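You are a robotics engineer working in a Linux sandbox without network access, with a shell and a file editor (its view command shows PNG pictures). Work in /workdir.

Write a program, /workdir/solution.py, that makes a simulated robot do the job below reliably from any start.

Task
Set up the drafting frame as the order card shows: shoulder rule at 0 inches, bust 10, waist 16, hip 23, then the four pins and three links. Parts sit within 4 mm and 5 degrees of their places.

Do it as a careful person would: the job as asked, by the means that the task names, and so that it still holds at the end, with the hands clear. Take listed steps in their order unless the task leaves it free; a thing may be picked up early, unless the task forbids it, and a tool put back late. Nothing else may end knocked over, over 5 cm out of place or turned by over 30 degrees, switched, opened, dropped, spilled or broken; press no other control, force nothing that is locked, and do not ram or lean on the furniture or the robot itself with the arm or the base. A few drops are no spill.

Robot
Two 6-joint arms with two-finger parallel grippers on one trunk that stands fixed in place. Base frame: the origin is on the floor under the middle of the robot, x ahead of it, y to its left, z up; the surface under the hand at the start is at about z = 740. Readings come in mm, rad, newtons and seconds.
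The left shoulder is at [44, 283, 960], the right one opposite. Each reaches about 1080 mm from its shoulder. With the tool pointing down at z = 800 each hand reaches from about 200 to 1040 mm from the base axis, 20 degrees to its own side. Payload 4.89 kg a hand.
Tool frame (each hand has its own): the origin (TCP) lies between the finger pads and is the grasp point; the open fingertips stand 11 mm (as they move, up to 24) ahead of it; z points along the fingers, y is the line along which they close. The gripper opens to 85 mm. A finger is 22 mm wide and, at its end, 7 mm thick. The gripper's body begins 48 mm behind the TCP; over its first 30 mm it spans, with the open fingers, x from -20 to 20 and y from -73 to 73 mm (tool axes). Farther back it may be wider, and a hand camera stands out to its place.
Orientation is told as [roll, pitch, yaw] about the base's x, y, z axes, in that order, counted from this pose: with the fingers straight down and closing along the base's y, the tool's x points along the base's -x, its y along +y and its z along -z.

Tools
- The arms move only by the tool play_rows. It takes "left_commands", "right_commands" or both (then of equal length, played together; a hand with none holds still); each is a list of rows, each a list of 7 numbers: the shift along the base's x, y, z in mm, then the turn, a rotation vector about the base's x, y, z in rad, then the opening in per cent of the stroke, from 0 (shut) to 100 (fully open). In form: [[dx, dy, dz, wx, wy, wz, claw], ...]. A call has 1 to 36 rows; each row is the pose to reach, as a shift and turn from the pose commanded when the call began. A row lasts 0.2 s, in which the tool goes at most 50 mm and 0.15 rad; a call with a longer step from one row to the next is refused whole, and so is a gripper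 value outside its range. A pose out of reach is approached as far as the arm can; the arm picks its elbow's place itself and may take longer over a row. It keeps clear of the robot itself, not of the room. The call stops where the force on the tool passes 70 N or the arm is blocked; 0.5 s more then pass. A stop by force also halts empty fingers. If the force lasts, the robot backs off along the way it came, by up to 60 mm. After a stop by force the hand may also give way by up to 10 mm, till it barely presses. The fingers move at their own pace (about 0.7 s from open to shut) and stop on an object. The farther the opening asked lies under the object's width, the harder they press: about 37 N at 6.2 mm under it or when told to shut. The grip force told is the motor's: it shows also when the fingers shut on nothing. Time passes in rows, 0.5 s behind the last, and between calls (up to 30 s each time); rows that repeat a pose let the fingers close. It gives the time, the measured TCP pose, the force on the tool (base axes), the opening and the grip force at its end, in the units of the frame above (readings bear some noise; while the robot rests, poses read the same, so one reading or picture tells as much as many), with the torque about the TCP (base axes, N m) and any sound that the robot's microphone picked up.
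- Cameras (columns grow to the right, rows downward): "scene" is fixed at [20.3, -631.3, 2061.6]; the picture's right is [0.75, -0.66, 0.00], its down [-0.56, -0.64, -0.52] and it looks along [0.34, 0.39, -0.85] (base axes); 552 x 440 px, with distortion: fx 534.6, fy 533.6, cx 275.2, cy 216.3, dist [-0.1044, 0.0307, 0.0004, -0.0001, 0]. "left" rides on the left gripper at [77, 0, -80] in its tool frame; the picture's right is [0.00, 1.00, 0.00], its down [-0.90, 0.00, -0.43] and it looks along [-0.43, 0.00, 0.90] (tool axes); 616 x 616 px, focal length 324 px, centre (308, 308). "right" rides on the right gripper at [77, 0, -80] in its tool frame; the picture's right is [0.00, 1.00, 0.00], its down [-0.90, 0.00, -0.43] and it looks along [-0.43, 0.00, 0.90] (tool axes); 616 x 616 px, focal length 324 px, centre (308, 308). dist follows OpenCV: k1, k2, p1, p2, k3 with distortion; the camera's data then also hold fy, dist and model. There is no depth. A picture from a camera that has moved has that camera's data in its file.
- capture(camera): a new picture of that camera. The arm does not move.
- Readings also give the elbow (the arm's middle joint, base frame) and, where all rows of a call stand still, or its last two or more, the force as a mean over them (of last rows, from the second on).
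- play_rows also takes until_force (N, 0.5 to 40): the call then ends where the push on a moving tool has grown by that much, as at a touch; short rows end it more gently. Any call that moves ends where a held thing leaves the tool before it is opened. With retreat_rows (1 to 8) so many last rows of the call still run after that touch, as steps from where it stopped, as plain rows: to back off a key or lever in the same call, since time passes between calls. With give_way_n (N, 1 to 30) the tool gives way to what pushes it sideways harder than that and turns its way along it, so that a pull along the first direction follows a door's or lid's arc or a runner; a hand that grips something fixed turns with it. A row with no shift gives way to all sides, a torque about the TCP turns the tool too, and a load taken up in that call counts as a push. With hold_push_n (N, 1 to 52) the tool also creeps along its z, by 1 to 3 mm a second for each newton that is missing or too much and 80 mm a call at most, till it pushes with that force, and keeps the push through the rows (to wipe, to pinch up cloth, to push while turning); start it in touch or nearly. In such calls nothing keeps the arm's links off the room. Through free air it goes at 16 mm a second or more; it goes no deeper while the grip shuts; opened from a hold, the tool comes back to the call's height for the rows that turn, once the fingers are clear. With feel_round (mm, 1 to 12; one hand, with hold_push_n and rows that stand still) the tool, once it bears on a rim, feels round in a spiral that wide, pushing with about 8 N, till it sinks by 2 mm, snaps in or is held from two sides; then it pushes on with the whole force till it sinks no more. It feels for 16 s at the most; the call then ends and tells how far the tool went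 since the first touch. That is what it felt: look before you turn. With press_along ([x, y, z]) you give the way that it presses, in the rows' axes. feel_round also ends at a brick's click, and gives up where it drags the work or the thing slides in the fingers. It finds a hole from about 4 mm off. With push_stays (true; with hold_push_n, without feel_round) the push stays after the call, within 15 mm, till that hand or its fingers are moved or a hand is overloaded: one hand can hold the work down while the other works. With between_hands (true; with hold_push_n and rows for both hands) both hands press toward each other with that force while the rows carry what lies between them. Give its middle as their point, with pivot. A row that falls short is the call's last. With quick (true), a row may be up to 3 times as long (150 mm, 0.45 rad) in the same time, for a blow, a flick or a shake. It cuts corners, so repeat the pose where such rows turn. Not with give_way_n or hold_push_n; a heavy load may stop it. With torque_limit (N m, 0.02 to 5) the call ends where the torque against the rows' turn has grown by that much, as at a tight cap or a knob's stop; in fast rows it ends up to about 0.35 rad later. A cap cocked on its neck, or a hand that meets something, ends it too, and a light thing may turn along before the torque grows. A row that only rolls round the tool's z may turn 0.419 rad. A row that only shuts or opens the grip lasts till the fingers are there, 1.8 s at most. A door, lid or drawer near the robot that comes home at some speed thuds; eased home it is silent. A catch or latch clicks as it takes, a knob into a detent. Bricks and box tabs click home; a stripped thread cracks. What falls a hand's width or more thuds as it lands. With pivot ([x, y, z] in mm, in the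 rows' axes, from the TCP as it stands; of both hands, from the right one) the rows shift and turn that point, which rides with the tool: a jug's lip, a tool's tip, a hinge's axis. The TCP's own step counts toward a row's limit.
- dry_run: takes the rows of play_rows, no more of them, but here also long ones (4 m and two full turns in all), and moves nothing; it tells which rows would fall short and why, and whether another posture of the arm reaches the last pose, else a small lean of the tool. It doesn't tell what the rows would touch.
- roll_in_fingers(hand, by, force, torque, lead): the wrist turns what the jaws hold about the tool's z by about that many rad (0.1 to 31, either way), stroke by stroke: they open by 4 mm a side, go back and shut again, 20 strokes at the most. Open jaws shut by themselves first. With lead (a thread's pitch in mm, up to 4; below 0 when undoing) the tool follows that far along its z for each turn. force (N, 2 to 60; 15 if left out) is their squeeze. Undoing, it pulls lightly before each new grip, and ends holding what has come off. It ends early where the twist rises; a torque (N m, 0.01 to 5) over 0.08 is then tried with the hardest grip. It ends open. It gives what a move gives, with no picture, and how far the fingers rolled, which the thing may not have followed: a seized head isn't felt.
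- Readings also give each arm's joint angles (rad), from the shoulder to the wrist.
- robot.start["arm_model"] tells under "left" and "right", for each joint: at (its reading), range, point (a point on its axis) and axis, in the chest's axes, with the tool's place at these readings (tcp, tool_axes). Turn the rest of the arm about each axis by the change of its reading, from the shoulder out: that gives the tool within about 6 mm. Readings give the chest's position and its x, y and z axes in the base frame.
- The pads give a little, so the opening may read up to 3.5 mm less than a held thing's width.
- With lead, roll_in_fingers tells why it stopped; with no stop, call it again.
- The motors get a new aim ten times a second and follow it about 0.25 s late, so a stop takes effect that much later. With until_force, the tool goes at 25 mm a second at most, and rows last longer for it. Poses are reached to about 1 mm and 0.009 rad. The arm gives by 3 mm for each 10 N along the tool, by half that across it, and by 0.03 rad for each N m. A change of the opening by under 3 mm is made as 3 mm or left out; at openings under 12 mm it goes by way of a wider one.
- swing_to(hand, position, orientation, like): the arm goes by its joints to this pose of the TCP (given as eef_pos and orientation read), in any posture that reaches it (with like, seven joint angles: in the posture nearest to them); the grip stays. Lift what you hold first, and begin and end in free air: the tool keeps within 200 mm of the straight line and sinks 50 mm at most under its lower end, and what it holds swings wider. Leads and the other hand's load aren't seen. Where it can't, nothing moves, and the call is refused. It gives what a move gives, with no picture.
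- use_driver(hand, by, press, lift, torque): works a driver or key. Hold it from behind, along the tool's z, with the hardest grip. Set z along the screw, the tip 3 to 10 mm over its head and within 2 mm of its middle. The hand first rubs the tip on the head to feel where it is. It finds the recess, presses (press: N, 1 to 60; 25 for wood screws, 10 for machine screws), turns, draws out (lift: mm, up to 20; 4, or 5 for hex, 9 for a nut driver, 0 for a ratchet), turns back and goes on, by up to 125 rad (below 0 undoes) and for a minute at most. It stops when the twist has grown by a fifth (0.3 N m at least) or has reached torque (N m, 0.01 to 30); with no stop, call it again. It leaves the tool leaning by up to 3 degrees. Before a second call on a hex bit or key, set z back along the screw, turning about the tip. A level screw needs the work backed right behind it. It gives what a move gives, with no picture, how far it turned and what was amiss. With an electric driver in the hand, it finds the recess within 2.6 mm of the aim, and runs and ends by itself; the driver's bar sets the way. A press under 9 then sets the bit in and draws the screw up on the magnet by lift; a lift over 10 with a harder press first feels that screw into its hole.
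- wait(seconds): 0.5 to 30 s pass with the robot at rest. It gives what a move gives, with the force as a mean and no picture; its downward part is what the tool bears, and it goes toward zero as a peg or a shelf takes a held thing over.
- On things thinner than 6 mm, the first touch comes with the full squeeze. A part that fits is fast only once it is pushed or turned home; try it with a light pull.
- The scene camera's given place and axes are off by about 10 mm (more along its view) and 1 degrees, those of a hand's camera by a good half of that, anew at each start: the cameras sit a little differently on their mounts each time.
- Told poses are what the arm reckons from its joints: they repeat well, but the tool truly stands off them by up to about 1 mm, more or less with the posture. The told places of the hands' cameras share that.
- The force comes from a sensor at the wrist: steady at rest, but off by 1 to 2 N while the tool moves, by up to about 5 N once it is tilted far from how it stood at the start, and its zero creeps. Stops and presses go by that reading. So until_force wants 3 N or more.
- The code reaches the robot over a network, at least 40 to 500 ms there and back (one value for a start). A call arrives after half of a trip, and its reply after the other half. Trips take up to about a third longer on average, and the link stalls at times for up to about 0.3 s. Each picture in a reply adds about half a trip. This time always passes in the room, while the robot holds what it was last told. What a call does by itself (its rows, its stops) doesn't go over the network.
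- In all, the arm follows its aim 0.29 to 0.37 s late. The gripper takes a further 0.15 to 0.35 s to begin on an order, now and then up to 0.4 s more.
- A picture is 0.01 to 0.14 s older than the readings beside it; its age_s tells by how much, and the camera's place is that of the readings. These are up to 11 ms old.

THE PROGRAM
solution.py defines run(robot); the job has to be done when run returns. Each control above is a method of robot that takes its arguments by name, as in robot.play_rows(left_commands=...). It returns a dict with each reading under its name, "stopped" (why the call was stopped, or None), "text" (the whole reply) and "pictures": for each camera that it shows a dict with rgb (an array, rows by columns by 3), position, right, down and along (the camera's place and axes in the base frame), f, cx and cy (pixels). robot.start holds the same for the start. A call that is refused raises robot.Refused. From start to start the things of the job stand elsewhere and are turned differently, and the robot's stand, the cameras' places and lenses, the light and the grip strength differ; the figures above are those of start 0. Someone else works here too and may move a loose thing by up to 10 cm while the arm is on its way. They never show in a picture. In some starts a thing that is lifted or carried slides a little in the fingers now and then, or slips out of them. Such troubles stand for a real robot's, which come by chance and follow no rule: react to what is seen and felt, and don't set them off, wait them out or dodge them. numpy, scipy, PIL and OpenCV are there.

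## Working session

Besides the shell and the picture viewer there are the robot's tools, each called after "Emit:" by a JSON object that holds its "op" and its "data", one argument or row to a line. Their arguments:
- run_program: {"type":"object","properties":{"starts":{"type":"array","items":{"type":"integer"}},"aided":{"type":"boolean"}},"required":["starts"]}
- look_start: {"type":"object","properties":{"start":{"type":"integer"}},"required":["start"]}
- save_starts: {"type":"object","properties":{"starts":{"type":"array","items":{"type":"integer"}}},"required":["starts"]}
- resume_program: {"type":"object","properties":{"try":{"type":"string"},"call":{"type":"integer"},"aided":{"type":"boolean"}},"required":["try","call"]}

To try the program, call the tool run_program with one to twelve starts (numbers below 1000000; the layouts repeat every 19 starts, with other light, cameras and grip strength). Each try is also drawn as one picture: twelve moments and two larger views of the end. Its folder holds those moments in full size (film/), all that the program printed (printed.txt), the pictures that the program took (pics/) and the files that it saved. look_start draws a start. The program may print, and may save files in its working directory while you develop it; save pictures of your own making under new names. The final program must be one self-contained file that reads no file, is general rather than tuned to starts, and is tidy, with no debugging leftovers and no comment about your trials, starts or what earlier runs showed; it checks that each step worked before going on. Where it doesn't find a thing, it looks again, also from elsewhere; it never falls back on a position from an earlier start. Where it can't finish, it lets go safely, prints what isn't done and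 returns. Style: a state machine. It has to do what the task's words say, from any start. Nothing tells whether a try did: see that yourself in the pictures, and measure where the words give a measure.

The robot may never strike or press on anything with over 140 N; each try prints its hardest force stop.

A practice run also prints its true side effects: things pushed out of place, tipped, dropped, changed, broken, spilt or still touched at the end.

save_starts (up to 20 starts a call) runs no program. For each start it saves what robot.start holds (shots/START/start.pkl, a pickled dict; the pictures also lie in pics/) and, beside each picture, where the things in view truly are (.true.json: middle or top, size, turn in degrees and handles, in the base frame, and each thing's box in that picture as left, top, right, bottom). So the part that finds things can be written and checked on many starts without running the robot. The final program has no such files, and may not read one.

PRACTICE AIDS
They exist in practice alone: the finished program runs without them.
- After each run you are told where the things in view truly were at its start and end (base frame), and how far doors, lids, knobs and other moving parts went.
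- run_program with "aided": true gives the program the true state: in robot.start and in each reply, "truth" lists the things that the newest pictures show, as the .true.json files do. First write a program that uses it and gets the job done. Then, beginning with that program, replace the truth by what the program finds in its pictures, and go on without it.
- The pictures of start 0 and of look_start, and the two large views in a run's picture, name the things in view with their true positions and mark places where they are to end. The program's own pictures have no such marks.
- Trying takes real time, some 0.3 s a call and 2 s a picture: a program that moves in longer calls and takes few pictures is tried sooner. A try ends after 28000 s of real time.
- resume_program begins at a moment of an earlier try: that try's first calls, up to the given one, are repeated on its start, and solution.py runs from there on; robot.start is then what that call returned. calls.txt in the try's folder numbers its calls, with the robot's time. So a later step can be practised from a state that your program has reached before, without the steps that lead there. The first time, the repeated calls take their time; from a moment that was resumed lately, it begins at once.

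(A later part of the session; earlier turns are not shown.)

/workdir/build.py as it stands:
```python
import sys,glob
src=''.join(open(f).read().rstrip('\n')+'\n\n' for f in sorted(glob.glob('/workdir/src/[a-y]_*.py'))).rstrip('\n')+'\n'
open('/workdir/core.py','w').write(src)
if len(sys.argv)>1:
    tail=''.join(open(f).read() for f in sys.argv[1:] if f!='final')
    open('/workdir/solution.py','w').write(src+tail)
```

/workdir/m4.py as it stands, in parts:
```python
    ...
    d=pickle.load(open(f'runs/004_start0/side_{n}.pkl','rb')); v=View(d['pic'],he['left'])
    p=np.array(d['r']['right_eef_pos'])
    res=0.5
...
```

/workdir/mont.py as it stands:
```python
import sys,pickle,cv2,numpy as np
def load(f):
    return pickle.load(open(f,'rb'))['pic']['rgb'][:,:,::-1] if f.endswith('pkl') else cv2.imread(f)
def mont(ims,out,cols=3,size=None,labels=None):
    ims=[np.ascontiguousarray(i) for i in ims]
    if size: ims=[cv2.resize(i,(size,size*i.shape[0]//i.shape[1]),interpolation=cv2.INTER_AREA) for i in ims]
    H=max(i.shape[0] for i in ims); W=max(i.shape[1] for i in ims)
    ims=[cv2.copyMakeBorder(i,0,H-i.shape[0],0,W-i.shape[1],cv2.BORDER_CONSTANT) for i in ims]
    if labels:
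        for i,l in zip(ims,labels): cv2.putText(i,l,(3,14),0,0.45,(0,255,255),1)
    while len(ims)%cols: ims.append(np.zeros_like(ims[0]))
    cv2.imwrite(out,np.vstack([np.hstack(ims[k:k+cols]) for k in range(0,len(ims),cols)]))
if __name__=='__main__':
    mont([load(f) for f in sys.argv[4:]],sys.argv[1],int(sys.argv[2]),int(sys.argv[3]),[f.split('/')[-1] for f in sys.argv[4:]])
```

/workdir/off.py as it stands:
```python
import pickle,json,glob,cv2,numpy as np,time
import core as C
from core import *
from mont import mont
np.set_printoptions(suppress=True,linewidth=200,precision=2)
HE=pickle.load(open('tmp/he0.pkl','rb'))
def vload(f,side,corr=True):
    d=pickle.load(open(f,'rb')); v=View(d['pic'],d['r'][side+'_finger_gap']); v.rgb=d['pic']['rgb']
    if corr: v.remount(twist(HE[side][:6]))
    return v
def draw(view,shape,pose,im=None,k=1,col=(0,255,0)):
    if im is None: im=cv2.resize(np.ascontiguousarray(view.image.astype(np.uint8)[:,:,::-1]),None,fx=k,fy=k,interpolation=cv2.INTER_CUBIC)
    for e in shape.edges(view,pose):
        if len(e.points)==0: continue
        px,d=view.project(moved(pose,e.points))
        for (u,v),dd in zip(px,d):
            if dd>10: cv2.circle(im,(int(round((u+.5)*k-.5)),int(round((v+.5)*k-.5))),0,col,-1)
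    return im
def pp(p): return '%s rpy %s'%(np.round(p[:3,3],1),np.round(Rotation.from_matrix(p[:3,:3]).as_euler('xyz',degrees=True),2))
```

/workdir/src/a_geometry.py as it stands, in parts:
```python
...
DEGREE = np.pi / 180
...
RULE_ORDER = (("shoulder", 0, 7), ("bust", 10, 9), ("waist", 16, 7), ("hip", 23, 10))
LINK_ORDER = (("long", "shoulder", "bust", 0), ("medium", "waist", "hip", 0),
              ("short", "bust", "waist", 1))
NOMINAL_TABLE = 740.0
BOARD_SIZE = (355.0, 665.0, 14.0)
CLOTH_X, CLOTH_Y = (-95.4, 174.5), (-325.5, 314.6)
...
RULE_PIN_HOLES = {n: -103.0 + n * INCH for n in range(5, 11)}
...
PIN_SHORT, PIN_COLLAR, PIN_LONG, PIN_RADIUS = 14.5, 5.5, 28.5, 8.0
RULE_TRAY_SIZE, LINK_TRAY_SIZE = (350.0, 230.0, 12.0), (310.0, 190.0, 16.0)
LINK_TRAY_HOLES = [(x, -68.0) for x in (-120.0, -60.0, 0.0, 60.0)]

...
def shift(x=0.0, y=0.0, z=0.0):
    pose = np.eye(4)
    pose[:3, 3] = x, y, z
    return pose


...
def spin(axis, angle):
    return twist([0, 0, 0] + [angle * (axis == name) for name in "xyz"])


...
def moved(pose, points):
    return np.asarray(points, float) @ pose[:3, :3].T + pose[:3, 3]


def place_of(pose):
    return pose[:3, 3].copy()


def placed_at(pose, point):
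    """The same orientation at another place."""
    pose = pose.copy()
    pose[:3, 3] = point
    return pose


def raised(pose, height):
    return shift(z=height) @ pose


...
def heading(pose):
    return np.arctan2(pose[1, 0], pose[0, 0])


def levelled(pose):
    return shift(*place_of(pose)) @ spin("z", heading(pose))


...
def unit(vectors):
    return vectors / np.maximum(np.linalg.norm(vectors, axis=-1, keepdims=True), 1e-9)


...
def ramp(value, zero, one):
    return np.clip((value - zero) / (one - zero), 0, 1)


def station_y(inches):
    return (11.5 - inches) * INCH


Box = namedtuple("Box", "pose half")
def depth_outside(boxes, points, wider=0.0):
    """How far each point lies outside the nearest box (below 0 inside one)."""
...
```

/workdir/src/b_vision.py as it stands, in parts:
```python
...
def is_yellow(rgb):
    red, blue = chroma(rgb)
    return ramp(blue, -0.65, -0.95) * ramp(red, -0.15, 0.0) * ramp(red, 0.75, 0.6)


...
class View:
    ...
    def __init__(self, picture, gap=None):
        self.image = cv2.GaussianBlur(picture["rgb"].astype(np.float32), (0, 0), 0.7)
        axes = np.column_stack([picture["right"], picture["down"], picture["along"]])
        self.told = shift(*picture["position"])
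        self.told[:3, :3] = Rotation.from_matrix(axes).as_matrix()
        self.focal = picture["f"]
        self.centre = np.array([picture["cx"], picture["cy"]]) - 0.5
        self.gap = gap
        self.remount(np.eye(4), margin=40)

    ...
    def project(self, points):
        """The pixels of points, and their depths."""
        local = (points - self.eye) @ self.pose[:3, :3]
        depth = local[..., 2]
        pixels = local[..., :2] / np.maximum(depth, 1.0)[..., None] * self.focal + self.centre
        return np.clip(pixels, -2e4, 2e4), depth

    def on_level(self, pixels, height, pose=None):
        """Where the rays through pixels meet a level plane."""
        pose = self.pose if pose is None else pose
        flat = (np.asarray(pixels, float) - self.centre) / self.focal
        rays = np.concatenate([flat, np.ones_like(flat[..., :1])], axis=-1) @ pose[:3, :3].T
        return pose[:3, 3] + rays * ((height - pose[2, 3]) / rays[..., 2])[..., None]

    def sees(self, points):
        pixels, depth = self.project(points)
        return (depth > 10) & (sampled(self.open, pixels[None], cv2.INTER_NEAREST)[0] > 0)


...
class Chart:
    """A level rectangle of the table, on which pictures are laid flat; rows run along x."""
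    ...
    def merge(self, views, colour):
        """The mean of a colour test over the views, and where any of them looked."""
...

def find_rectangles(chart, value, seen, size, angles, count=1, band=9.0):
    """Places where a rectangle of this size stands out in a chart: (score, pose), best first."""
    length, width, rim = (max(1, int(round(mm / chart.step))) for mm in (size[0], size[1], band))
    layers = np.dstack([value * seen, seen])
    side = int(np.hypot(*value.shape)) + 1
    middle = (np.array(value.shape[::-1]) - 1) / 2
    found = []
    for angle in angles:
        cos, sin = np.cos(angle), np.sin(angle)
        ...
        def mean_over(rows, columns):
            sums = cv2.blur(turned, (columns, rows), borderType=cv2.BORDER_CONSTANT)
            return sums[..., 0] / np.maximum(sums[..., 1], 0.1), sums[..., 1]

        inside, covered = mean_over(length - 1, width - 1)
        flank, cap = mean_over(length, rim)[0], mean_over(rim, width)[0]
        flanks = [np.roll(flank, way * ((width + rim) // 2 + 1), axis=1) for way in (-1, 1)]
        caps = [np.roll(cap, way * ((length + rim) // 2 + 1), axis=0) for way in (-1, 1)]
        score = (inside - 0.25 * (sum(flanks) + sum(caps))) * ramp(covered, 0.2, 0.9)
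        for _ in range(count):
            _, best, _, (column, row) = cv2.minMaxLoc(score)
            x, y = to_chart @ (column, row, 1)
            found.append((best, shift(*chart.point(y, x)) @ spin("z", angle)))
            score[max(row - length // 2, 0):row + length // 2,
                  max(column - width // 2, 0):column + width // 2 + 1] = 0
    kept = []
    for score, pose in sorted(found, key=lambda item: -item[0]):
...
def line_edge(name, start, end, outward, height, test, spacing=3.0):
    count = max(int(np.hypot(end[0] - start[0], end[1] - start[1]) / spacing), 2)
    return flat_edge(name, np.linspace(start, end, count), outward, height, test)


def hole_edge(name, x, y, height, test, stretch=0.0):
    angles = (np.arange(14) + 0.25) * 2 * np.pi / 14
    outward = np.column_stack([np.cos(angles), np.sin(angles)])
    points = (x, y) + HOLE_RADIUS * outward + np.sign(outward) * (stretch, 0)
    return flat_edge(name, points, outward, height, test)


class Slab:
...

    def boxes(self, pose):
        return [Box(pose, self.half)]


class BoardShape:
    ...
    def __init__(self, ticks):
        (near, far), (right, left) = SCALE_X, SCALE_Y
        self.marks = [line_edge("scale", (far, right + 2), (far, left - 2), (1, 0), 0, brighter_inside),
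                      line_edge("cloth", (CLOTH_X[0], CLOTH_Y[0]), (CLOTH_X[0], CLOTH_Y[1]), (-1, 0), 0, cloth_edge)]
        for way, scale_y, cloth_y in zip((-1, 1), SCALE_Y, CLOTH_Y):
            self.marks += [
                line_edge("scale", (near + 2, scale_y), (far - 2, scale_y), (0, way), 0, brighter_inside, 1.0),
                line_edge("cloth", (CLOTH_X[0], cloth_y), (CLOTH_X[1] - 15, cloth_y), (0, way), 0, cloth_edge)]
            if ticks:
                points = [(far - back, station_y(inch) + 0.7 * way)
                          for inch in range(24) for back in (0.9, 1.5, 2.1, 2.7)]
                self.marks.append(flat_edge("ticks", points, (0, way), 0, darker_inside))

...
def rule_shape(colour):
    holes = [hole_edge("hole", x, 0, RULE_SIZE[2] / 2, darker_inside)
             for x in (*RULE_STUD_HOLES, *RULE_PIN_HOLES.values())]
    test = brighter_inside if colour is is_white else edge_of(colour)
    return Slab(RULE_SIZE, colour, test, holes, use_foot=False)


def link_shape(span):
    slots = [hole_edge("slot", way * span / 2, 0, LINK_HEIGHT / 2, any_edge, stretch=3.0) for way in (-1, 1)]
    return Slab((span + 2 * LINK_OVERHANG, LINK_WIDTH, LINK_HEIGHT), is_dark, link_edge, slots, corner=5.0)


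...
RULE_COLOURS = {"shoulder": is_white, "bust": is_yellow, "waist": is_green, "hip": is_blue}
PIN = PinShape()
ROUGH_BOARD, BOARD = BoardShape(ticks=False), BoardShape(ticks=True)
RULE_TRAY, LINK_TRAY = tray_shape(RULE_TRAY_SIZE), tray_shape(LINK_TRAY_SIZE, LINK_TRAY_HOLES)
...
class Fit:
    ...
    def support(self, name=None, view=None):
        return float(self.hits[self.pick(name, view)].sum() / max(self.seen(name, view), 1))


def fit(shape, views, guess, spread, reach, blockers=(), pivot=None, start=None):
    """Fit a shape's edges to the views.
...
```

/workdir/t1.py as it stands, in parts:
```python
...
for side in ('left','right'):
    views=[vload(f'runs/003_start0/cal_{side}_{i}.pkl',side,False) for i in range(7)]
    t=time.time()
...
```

View /workdir/tmp/b_right.png

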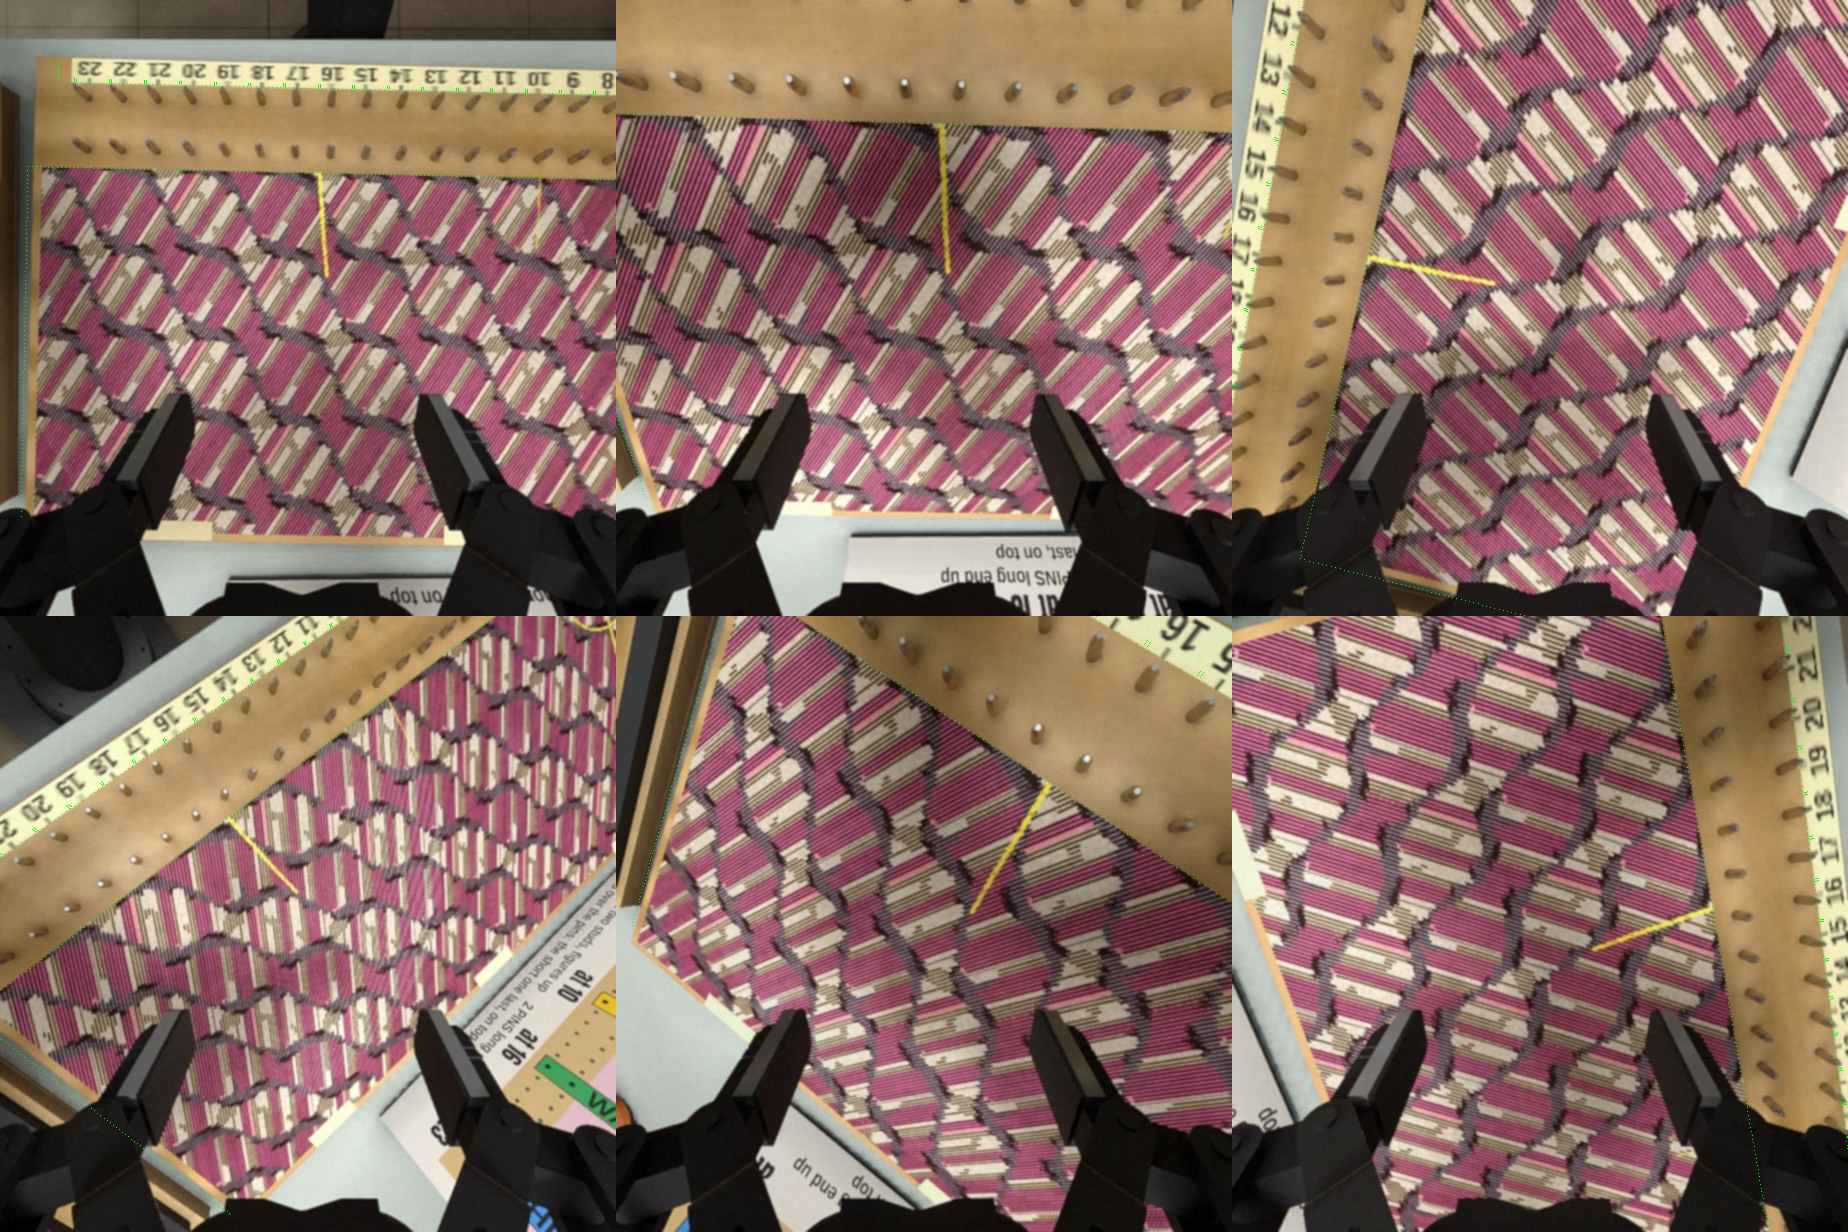

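```bash
cd /workdir && cat > src/d_bench.py <<'E'

# ------------------------------------------------------------------ the things on the bench

class Thing:
    """A part or a fixture; its pose is None as long as it is not known."""

    def __init__(self, name, kind, shape, pose=None):
        self.name, self.kind, self.shape, self.pose = name, kind, shape, pose

    def boxes(self):
        return [] if self.pose is None else self.shape.boxes(self.pose)


def silhouette_overlap(view, gold, pose):
    """Common and joint area of a pin's outline and the gold around it, in pixels."""
    hulls = [pixels for _, pixels in PIN.hulls(view, pose)]
    if not view.sees(place_of(pose)[None])[0]:
        return 0, 0
    pixels, depth = view.project(place_of(pose))
    radius = int(34 * view.focal / depth)
    left, top = np.maximum(pixels.astype(int) - radius, 0)
    window = np.s_[top:int(pixels[1]) + radius, left:int(pixels[0]) + radius]
    drawn = np.zeros(gold[window].shape, np.uint8)
    for hull in hulls:
        cv2.fillConvexPoly(drawn, np.round(8 * (hull - (left, top))).astype(np.int32), 1, shift=3)
    drawn &= view.open[window]
    return int((drawn & gold[window]).sum()), int((drawn | gold[window]).sum())


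class Bench:
    """What is known of the things on the table, and how to find them in pictures."""

    def __init__(self):
        self.board = Thing("board", "fixture", BOARD)
        self.rule_tray = Thing("rule tray", "fixture", RULE_TRAY)
        self.link_tray = Thing("link tray", "fixture", LINK_TRAY)
        self.rules = {name: Thing(name + " rule", "rule", rule_shape(RULE_COLOURS[name]))
                      for name, _, _ in RULE_ORDER}
        spots = {name: (RULE_PIN_HOLES[hole], station_y(inches)) for name, inches, hole in RULE_ORDER}
        self.links = {name: Thing(name + " link", "link", link_shape(np.hypot(*np.subtract(spots[a], spots[b]))))
                      for name, a, b, _ in LINK_ORDER}
        self.pins = []

    # What stands in the way

    def table(self):
        return NOMINAL_TABLE if self.board.pose is None else self.board.pose[2, 3] - BOARD_SIZE[2]

    def part_boxes(self, without=()):
        parts = [*self.rules.values(), *self.links.values(), *self.pins]
        return [box for part in parts if part not in without for box in part.boxes()]

    def supports(self, without=()):
        return self.board.boxes() + self.rule_tray.boxes() + self.link_tray.boxes() + self.part_boxes(without)

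    def obstacles(self, without=()):
        """Everything to keep clear of, with the table and the room for the card behind the board."""
        boxes = self.supports(without) + [Box(shift(z=self.table() - 200), np.array([3e3, 3e3, 200]))]
        if self.board.pose is not None:
            card = self.board.pose @ shift(*CARD_FOOT) @ spin("y", CARD_LEAN) @ shift(100, 0, 130)
            boxes.append(Box(card, np.array([100.0, CARD_HALF_WIDTH, 180.0])))
        return boxes

    def floor_under(self, points, without=()):
        """The height of whatever is uppermost at the places of some points."""
        heights = np.full(len(points), self.table())
        for box in self.supports(without):
            top = box.pose[2, 3] + np.abs(box.pose[2, :3]) @ box.half
            level = np.column_stack([points[:, :2], np.full(len(points), box.pose[2, 3])])
            heights = np.where(depth_outside([box], level) < 0, np.maximum(heights, top), heights)
        return heights

    def pin_holes(self):
        """Each hole that can take a pin: the thing that it is in, and the seated pin's pose."""
        holes = [(self.link_tray, x, y) for x, y in LINK_TRAY_HOLES]
        holes += [(rule, x, 0) for rule in self.rules.values() for x in RULE_PIN_HOLES.values()]
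        return [(thing, thing.pose @ shift(x, y, thing.shape.half[2] + PIN_COLLAR))
                for thing, x, y in holes if thing.pose is not None]

    # Finding the fixtures

    def spot_cloth(self, views):
        """The board's rough pose from the colour of its cloth, or None."""
        chart = Chart((720, 0, NOMINAL_TABLE + BOARD_SIZE[2]), (400, 650), 4.0)
        value, seen = chart.merge(views, is_cloth)
        value = cv2.morphologyEx(value, cv2.MORPH_CLOSE, np.ones((7, 7), np.uint8))
        size = np.ptp(CLOTH_X), np.ptp(CLOTH_Y)
        score, pose = find_rectangles(chart, value, seen, size, np.arange(-20, 21, 2) * DEGREE,
                                      band=30, coverage=0.5)[0]
        return pose @ shift(-np.mean(CLOTH_X), -np.mean(CLOTH_Y)) if score > 0.6 else None

    def find_board(self, views, guess):
        """Fit the board; the ends and the ticks of its scale must both bear the fit out."""
        guess = fit(ROUGH_BOARD, views, guess, (10, 0.1, 0.5, 0.001, 0.001, 0.03), 25).pose
        fits = [fit(BOARD, views, guess @ shift(y=y), (2, 3, 0.5, 0.001, 0.001, 0.01), 3)
                for y in np.arange(-32, 33, 4)]
        best = max(fits, key=lambda found: found.support("ticks") + found.support("end"))
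        good = min(best.support(name) for name in ("ticks", "end", "scale")) > 0.4
        if good:
            self.board.pose = levelled(best.pose)
        return good

    def find_tray(self, tray, views, centre):
        size = 2 * tray.shape.half
        chart = Chart((*centre[:2], self.table() + size[2]), (300, 300), 3.0)
        value, seen = chart.merge(views, is_tray)
        on_board = depth_outside(self.board.boxes(), chart.points.reshape(-1, 3) * (1, 1, 0)
                                 + (0, 0, self.table() + 1), wider=5) < 0
        value[on_board.reshape(value.shape)] = 0
        angles = heading(self.board.pose) + np.arange(-30, 31, 2) * DEGREE
        _, pose = find_rectangles(chart, value, seen, size, angles, band=15, coverage=0.6)[0]
        found = fit(tray.shape, views, raised(pose, -size[2] / 2), (8, 8, 0.5, 0.001, 0.001, 0.04), 10,
                    self.part_boxes() + self.board.boxes())
        if found.support("side") > 0.4 and found.support("end") > 0.4:
            tray.pose = levelled(found.pose)

    # Finding the parts

    def refit(self, part, views, guess, spread, reach):
        """Fit a part near a guess.  Returns how well the pictures bear it out (0 to 1) and its pose."""
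        found = fit(part.shape, views, guess, spread, reach, self.part_boxes([part]))
        return part.shape.evidence(found), found.pose

    def find_slab(self, part, views, centre):
        """Look for a rule or a link around a place; sets its pose, or None."""
        size = 2 * part.shape.half
        chart = Chart((*centre[:2], self.table() + 22), (330, 330), 2.0)
        value, seen = chart.merge(views, part.shape.colour)
        fits = [(0.0, None)]
        for score, pose in find_rectangles(chart, value, seen, size, np.arange(0, 180, 2.5) * DEGREE, count=4):
            for turn in (0, np.pi) if part.kind == "rule" else (0,):
                if score > 0.15:
                    guess = raised(pose, -size[2] / 2) @ spin("z", turn)
                    guess = self.refit(part, views, guess, (8, 6, 6, 0.02, 0.04, 0.04), 9)[1]
                    fits.append(self.refit(part, views, guess, (3, 3, 4, 0.15, 0.04, 0.02), 3))
        evidence, pose = max(fits, key=lambda item: item[0])
        part.pose = pose if evidence > 0.5 else None

    def pin_guesses(self, view, pixel):
        """The ways in which a pin could rest where a view shows gold at a pixel."""
        for level in {round(float(h)) for z in (8, 30) for h in (
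                self.table(), *self.floor_under(view.on_level([pixel], self.table() + z), self.pins))}:
            attitudes = [(PIN_SHORT, np.eye(4))] + [
                (PIN_RADIUS, spin("z", yaw) @ spin("y", np.pi / 2)) for yaw in np.arange(16) * np.pi / 8]
            for height, attitude in attitudes:
                middle = view.on_level(pixel, level + height + 2.5 * attitude[2, 2])
                yield placed_at(attitude, middle - 2.5 * attitude[:3, 2])
        for _, pose in self.pin_holes():
            seen_at, depth = view.project(place_of(pose))
            if np.linalg.norm(seen_at - pixel) < 10 * view.focal / depth:
                yield pose

    def gold_in(self, view):
        """A mask of the gold in a view, without the yellow rule."""
        gold = (is_yellow(view.image) > 0.5).astype(np.uint8) & view.open
        for box in self.rules["bust"].boxes():
            corners = moved(box.pose, (box.half + 1.5) * list(itertools.product((-1, 1), repeat=3)))
            pixels, depth = view.project(corners)
            if depth.min() > 10:
                cv2.fillConvexPoly(gold, cv2.convexHull(pixels.round().astype(np.int32)), 0)
        return gold

    def find_pins(self, views, known):
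        """The poses of the pins that the views show, leaving out those near known places."""
        golds = [self.gold_in(view) for view in views]

        def likeness(pose):
            common, joint = np.sum([silhouette_overlap(*pair, pose) for pair in zip(views, golds)], axis=0)
            return common / max(joint, 1)

        found = []
        for view, gold in zip(views, golds):
            thickness = cv2.distanceTransform(gold, cv2.DIST_L2, 3)
            count, labels, stats, middles = cv2.connectedComponentsWithStats(gold)
            for label in 1 + np.flatnonzero(stats[1:, cv2.CC_STAT_AREA] > 60):
                spot = view.on_level(middles[label], self.table() + 20)
                scale = view.focal / view.project(spot)[1]
                if not (scale > 0.6 and 3.5 < thickness[labels == label].max() / scale < 14):
                    continue
                rays = unit(np.reshape([*known, *(place_of(pose) for pose in found)], (-1, 3)) - view.eye)
                if (np.linalg.norm(rays - unit(spot - view.eye), axis=1) * view.focal / scale < 12).any():
                    continue
                guesses = sorted(self.pin_guesses(view, middles[label]), key=likeness, reverse=True)
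                fits = [fit(PIN, views, guess, (2, 2, 2, 0.15, 0.15, 0.001), 3.5) for guess in guesses[:4]]
                best = max(fits, key=lambda item: likeness(item.pose) + PIN.evidence(item))
                if likeness(best.pose) > 0.5 and PIN.evidence(best) > 0.5:
                    found.append(best.pose)
        return found
E
python3 - <<'E'
p='/workdir/src/b_vision.py'; s=open(p).read()
s=s.replace("def find_rectangles(chart, value, seen, size, angles, count=1, band=9.0):","def find_rectangles(chart, value, seen, size, angles, count=1, band=9.0, coverage=0.8):")
s=s.replace("* ramp(covered, 0.2, 0.9)","* ramp(covered, 0.1, coverage)")
s=s.replace("""line_edge("scale", (near + 2, scale_y)""","""line_edge("end", (near + 2, scale_y)""")
s=s.replace("""    def boxes(self, pose):
        return [Box(pose, self.half)]
""","""    def evidence(self, found):
        \"\"\"How well a fit is borne out: by the sides, and by the ends and holes in view.\"\"\"
        shares = [found.support(name) for name in ("side", "end", "hole") if found.seen(name) > 6]
        return (min(shares) + np.mean(shares)) / 2 if len(shares) > 1 else 0.0

    def boxes(self, pose):
        return [Box(pose, self.half)]
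""")
s=s.replace("""hole_edge("slot", way""","""hole_edge("hole", way""")
s=s.replace("""    def boxes(self, pose):
        return [Box(pose, np.array([PIN_RADIUS""","""    def evidence(self, found):
        return (found.support("collar") + found.support("shaft")) / 2

    def boxes(self, pose):
        return [Box(pose, np.array([PIN_RADIUS""")
open(p,'w').write(s)
p='/workdir/src/a_geometry.py'; s=open(p).read()
s=s.replace("""LINK_TRAY_HOLES = [""","""CARD_FOOT, CARD_LEAN, CARD_HALF_WIDTH = (195.0, 0.0, -14.0), 25 * DEGREE, 270.0
LINK_TRAY_HOLES = [""")
open(p,'w').write(s)
E
cat > t2.py <<'E'
from off import *
B=Bench()
V=lambda n,s: vload(f'runs/002_start0/{n}.pkl',s)
import os
for n in ('board','rules1','rules2','rules3','links1','links2','links3','pins1','pins2'):
    d=pickle.load(open(f'runs/002_start0/{n}.pkl','rb')); print(n,np.round(d['pic']['position']),d['r']['left_eef_pos'],d['r']['right_eef_pos'])
views=[vload(f'runs/003_start0/cal_{side}_{i}.pkl',side) for side in ('left','right') for i in range(7)]
t=time.time(); g=B.spot_cloth(views); print(pp(g),time.time()-t)
for vs in (views[:7],views[7:]):
    t=time.time(); print(B.find_board(vs,g),pp(B.board.pose),time.time()-t)
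    F=fit(BOARD,vs,B.board.pose,(2,3,.5,.001,.001,.01),2); print([(n,F.seen(n),round(F.support(n),2)) for n in ('scale','cloth','ticks','end')])
def rep(p,vs):
    if p.pose is None: print(p.name,None); return
    F=fit(p.shape,vs,p.pose,(.01,)*6,1,B.part_boxes([p])); print(p.name,pp(p.pose),[(str(n),F.seen(n),round(F.support(n),2)) for n in np.unique(F.names)])
ims=[]
for n in ('rules1','rules2'):
    v=V(n,'left'); t=time.time()
    B.find_tray(B.rule_tray,[v],(609,520)); rep(B.rule_tray,[v])
    im=None
    for r in B.rules.values():
        B.find_slab(r,[v],(609,520)); rep(r,[v])
    for r in [*B.rules.values(),B.rule_tray]:
        if r.pose is not None: im=draw(v,r.shape,r.pose,im,col=(0,0,255))
    ims.append(im); print(time.time()-t)
for n in ('links1','pins1'):
    v=V(n,'right'); t=time.time()
    B.find_tray(B.link_tray,[v],(609,-410)); rep(B.link_tray,[v])
    im=None
    for r in B.links.values():
        B.find_slab(r,[v],(609,-410)); rep(r,[v])
    pins=[Thing('pin','pin',PIN,p) for p in B.find_pins([v],[])]
    for p in pins: rep(p,[v]); print('   axis',p.pose[:3,2])
    for r in [*B.links.values(),B.link_tray,*pins]:
        if r.pose is not None: im=draw(v,r.shape,r.pose,im,col=(0,0,255))
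    ims.append(im); print(time.time()-t)
mont(ims,'tmp/m.png',2)
E
python3 build.py && python3 t2.py
```

```text
Traceback (most recent call last):
  File "/workdir/t2.py", line 6, in <module>
    d=pickle.load(open(f'runs/002_start0/{n}.pkl','rb')); print(n,np.round(d['pic']['position']),d['r']['left_eef_pos'],d['r']['right_eef_pos'])
                                                                                                 ~~~~~~^^^^^^^^^^^^^^^^
KeyError: 'left_eef_pos'
```

```bash
cd /workdir && sed -i "s/,d\['r'\]\['left_eef_pos'\],d\['r'\]\['right_eef_pos'\])/)/" t2.py && sed -i "s/d\['r'\]\[side+'_finger_gap'\]/d['r'].get(side+'_finger_gap',85.)/" off.py && python3 t2.py
```

```text
board [ 540.   -0. 1094.]
rules1 [591. 532. 999.]
rules2 [444. 469. 881.]
rules3 [644. 470. 880.]
links1 [ 551. -422.  980.]
links2 [ 443. -380.  891.]
links3 [ 644. -380.  891.]
pins1 [ 462. -532.  891.]
pins2 [ 451. -510.  824.]
[612.   43.2 754. ] rpy [ 0.  0. -2.] 0.1316361427307129
True [608.8  43.9 754.5] rpy [ 0.    0.   -1.21] 0.5884182453155518
[('scale', 400, 0.91), ('cloth', 729, 0.92), ('ticks', 371, 0.44), ('end', 28, 1.0)]
True [609.7  43.4 754.3] rpy [ 0.    0.   -1.44] 0.6606409549713135
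[('scale', 422, 0.92), ('cloth', 952, 0.91), ('ticks', 406, 0.43), ('end', 14, 1.0)]
rule tray None
shoulder rule [786.4 517.8 758. ] rpy [   3.97   -0.67 -173.59] [('hole', 84, 1.0), ('side', 106, 0.92)]
bust rule [598.9 621.2 757.6] rpy [-0.39 -0.14  6.49] [('end', 28, 1.0), ('hole', 72, 1.0), ('side', 73, 1.0)]
waist rule [794.2 456.5 757.4] rpy [  -1.72    0.15 -173.32] [('hole', 60, 1.0), ('side', 24, 0.96)]
hip rule [606.1 560.  757.4] rpy [0.75 0.04 6.52] [('end', 28, 1.0), ('hole', 112, 1.0), ('side', 106, 1.0)]
1.8465220928192139
rule tray None
shoulder rule None
bust rule None
waist rule None
hip rule [477.6 551.8 747.8] rpy [  -8.35    3.4  -176.1 ] [('hole', 31, 0.65), ('side', 39, 0.9)]
1.8275611400604248
link tray [ 601.  -403.9  748.6] rpy [ 0.    0.   -0.29] [('end', 34, 1.0), ('hole', 56, 0.75), ('side', 164, 1.0)]
long link [ 600.1 -325.2  759.7] rpy [ 4.79 -1.09 -0.61] [('end', 18, 0.94), ('hole', 28, 0.93), ('side', 130, 1.0)]
medium link [ 567.3 -323.4  755.8] rpy [2.   0.85 0.19] [('end', 9, 1.0), ('hole', 14, 1.0), ('side', 34, 1.0)]
short link [ 550.9 -323.4  756. ] rpy [2.11 0.94 0.23] [('end', 9, 1.0), ('hole', 14, 1.0), ('side', 34, 1.0)]
pin [ 434.7 -492.5  752.4] rpy [ 0.31 -0.5  -0.  ] [('collar', 42, 0.74), ('shaft', 15, 0.87)]
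   axis [-0.01 -0.01  1.  ]
pin [ 519.6 -541.2  745.2] rpy [ -0.33  84.48 -89.66] [('collar', 30, 0.8), ('shaft', 41, 0.71)]
   axis [ 0.01 -1.    0.1 ]
pin [ 574.6 -511.2  753.1] rpy [-2.04 -1.05  0.02] [('collar', 34, 0.76), ('shaft', 6, 0.83)]
   axis [-0.02  0.04  1.  ]
pin [ 664.3 -473.7  754.9] rpy [-1.81 -2.17  0.03] [('collar', 34, 0.94), ('shaft', 9, 1.0)]
   axis [-0.04  0.03  1.  ]
1.4732766151428223
link tray [ 601.  -403.9  748.6] rpy [ 0.    0.   -0.29] [('end', 9, 1.0), ('hole', 51, 0.73), ('side', 94, 0.64)]
long link None
medium link None
short link None
pin [ 435.4 -490.6  754.9] rpy [4.05 3.04 0.11] [('collar', 73, 0.63)]
   axis [ 0.05 -0.07  1.  ]
pin [ 522.7 -541.1  744.1] rpy [  1.23  85.05 -91.21] [('collar', 38, 0.84), ('shaft', 66, 0.94)]
   axis [-0.04 -1.    0.09]
pin [ 577.3 -510.3  752.2] rpy [ 0.4  -0.63 -0.  ] [('collar', 40, 0.88), ('shaft', 26, 0.85)]
   axis [-0.01 -0.01  1.  ]
pin [ 672.7 -469.   754.8] rpy [-0.39  1.87 -0.01] [('collar', 34, 1.0), ('shaft', 23, 0.61)]
   axis [0.03 0.01 1.  ]
1.338395357131958
```

```bash
cd /workdir && cat > t3.py <<'E'
from off import *
V=lambda n,s: vload(f'runs/002_start0/{n}.pkl',s)
v=V('rules1','left')
ims=[v.image.astype(np.uint8)[:,:,::-1]]
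for f in (is_wood,is_tray,is_white,is_yellow):
    ims.append(cv2.cvtColor((255*f(v.image)*(.5+.5*v.open)).astype(np.uint8),cv2.COLOR_GRAY2BGR))
P=shift(609,529,746)@spin('z',6.5*DEGREE)
ims.append(draw(v,RULE_TRAY,P,col=(0,0,255)))
mont(ims,'tmp/m.png',3,500)
F=fit(RULE_TRAY,[v],P,(8,8,.5,.001,.001,.04),5); print(pp(F.pose),[(str(n),F.seen(n),round(F.support(n),2)) for n in np.unique(F.names)])
# pins zoom
ims=[]
for n in ('links1','pins1','pins2'):
    v=V(n,'right')
    for P in (shift(435,-492,754.5),shift(520,-540,748)@spin('z',-89*DEGREE)@spin('y',np.pi/2),shift(574,-510,754.5),shift(660,-471,761.5)):
        F=fit(PIN,[v],P,(2,2,.3,.02,.02,.001),3)
        print(n,pp(F.pose),[(str(n),F.seen(n),round(F.support(n),2)) for n in np.unique(F.names)])
        k=5; im=draw(v,PIN,F.pose,k=k,col=(255,0,0))
        c=(v.project(moved(P,[0,0,7]))[0]*k).astype(int)
        ims.append(cv2.getRectSubPix(im,(400,400),(float(c[0]),float(c[1]))))
mont(ims,'tmp/m2.png',4)
E
python3 t3.py
```

```text
[609.8 528.8 745.3] rpy [-0.01 -0.    6.49] [('end', 32, 0.97), ('side', 164, 0.01)]
links1 [ 435.6 -491.9  754.4] rpy [ 0.2  -0.05 -0.  ] [('collar', 43, 0.74), ('shaft', 15, 0.87)]
links1 [ 519.6 -540.1  747.2] rpy [  0.09  89.64 -88.99] [('collar', 31, 0.74), ('shaft', 37, 0.73)]
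links1 [ 574.4 -510.5  754.5] rpy [-0.89 -0.27  0.  ] [('collar', 34, 0.76), ('shaft', 7, 0.71)]
links1 [ 660.8 -472.2  761.5] rpy [-0.23 -0.62  0.  ] [('collar', 35, 1.0), ('shaft', 11, 0.64)]
pins1 [ 436.1 -492.3  754.3] rpy [ 0.14 -0.38 -0.  ] [('collar', 70, 0.63), ('shaft', 8, 0.75)]
pins1 [ 522.  -540.6  745.6] rpy [  0.89  88.72 -89.81] [('collar', 40, 0.85), ('shaft', 66, 0.92)]
pins1 [ 575.3 -510.6  754.4] rpy [-0.06  0.55 -0.  ] [('collar', 40, 0.85), ('shaft', 27, 0.85)]
pins1 [ 661.8 -472.1  761.4] rpy [-0.13  0.3  -0.  ] [('collar', 37, 0.92), ('shaft', 21, 0.62)]
pins2 [ 435.  -492.   754.5] rpy [0. 0. 0.] []
pins2 [ 522.  -540.7  747.3] rpy [  1.66  88.21 -90.65] [('collar', 65, 0.65), ('shaft', 95, 0.94)]
pins2 [ 577.1 -510.7  754.4] rpy [0.17 0.54 0.  ] [('collar', 45, 0.67), ('shaft', 59, 0.92)]
pins2 [ 663.2 -471.5  761.6] rpy [0.11 0.66 0.  ] [('collar', 30, 0.9), ('shaft', 47, 0.62)]
```

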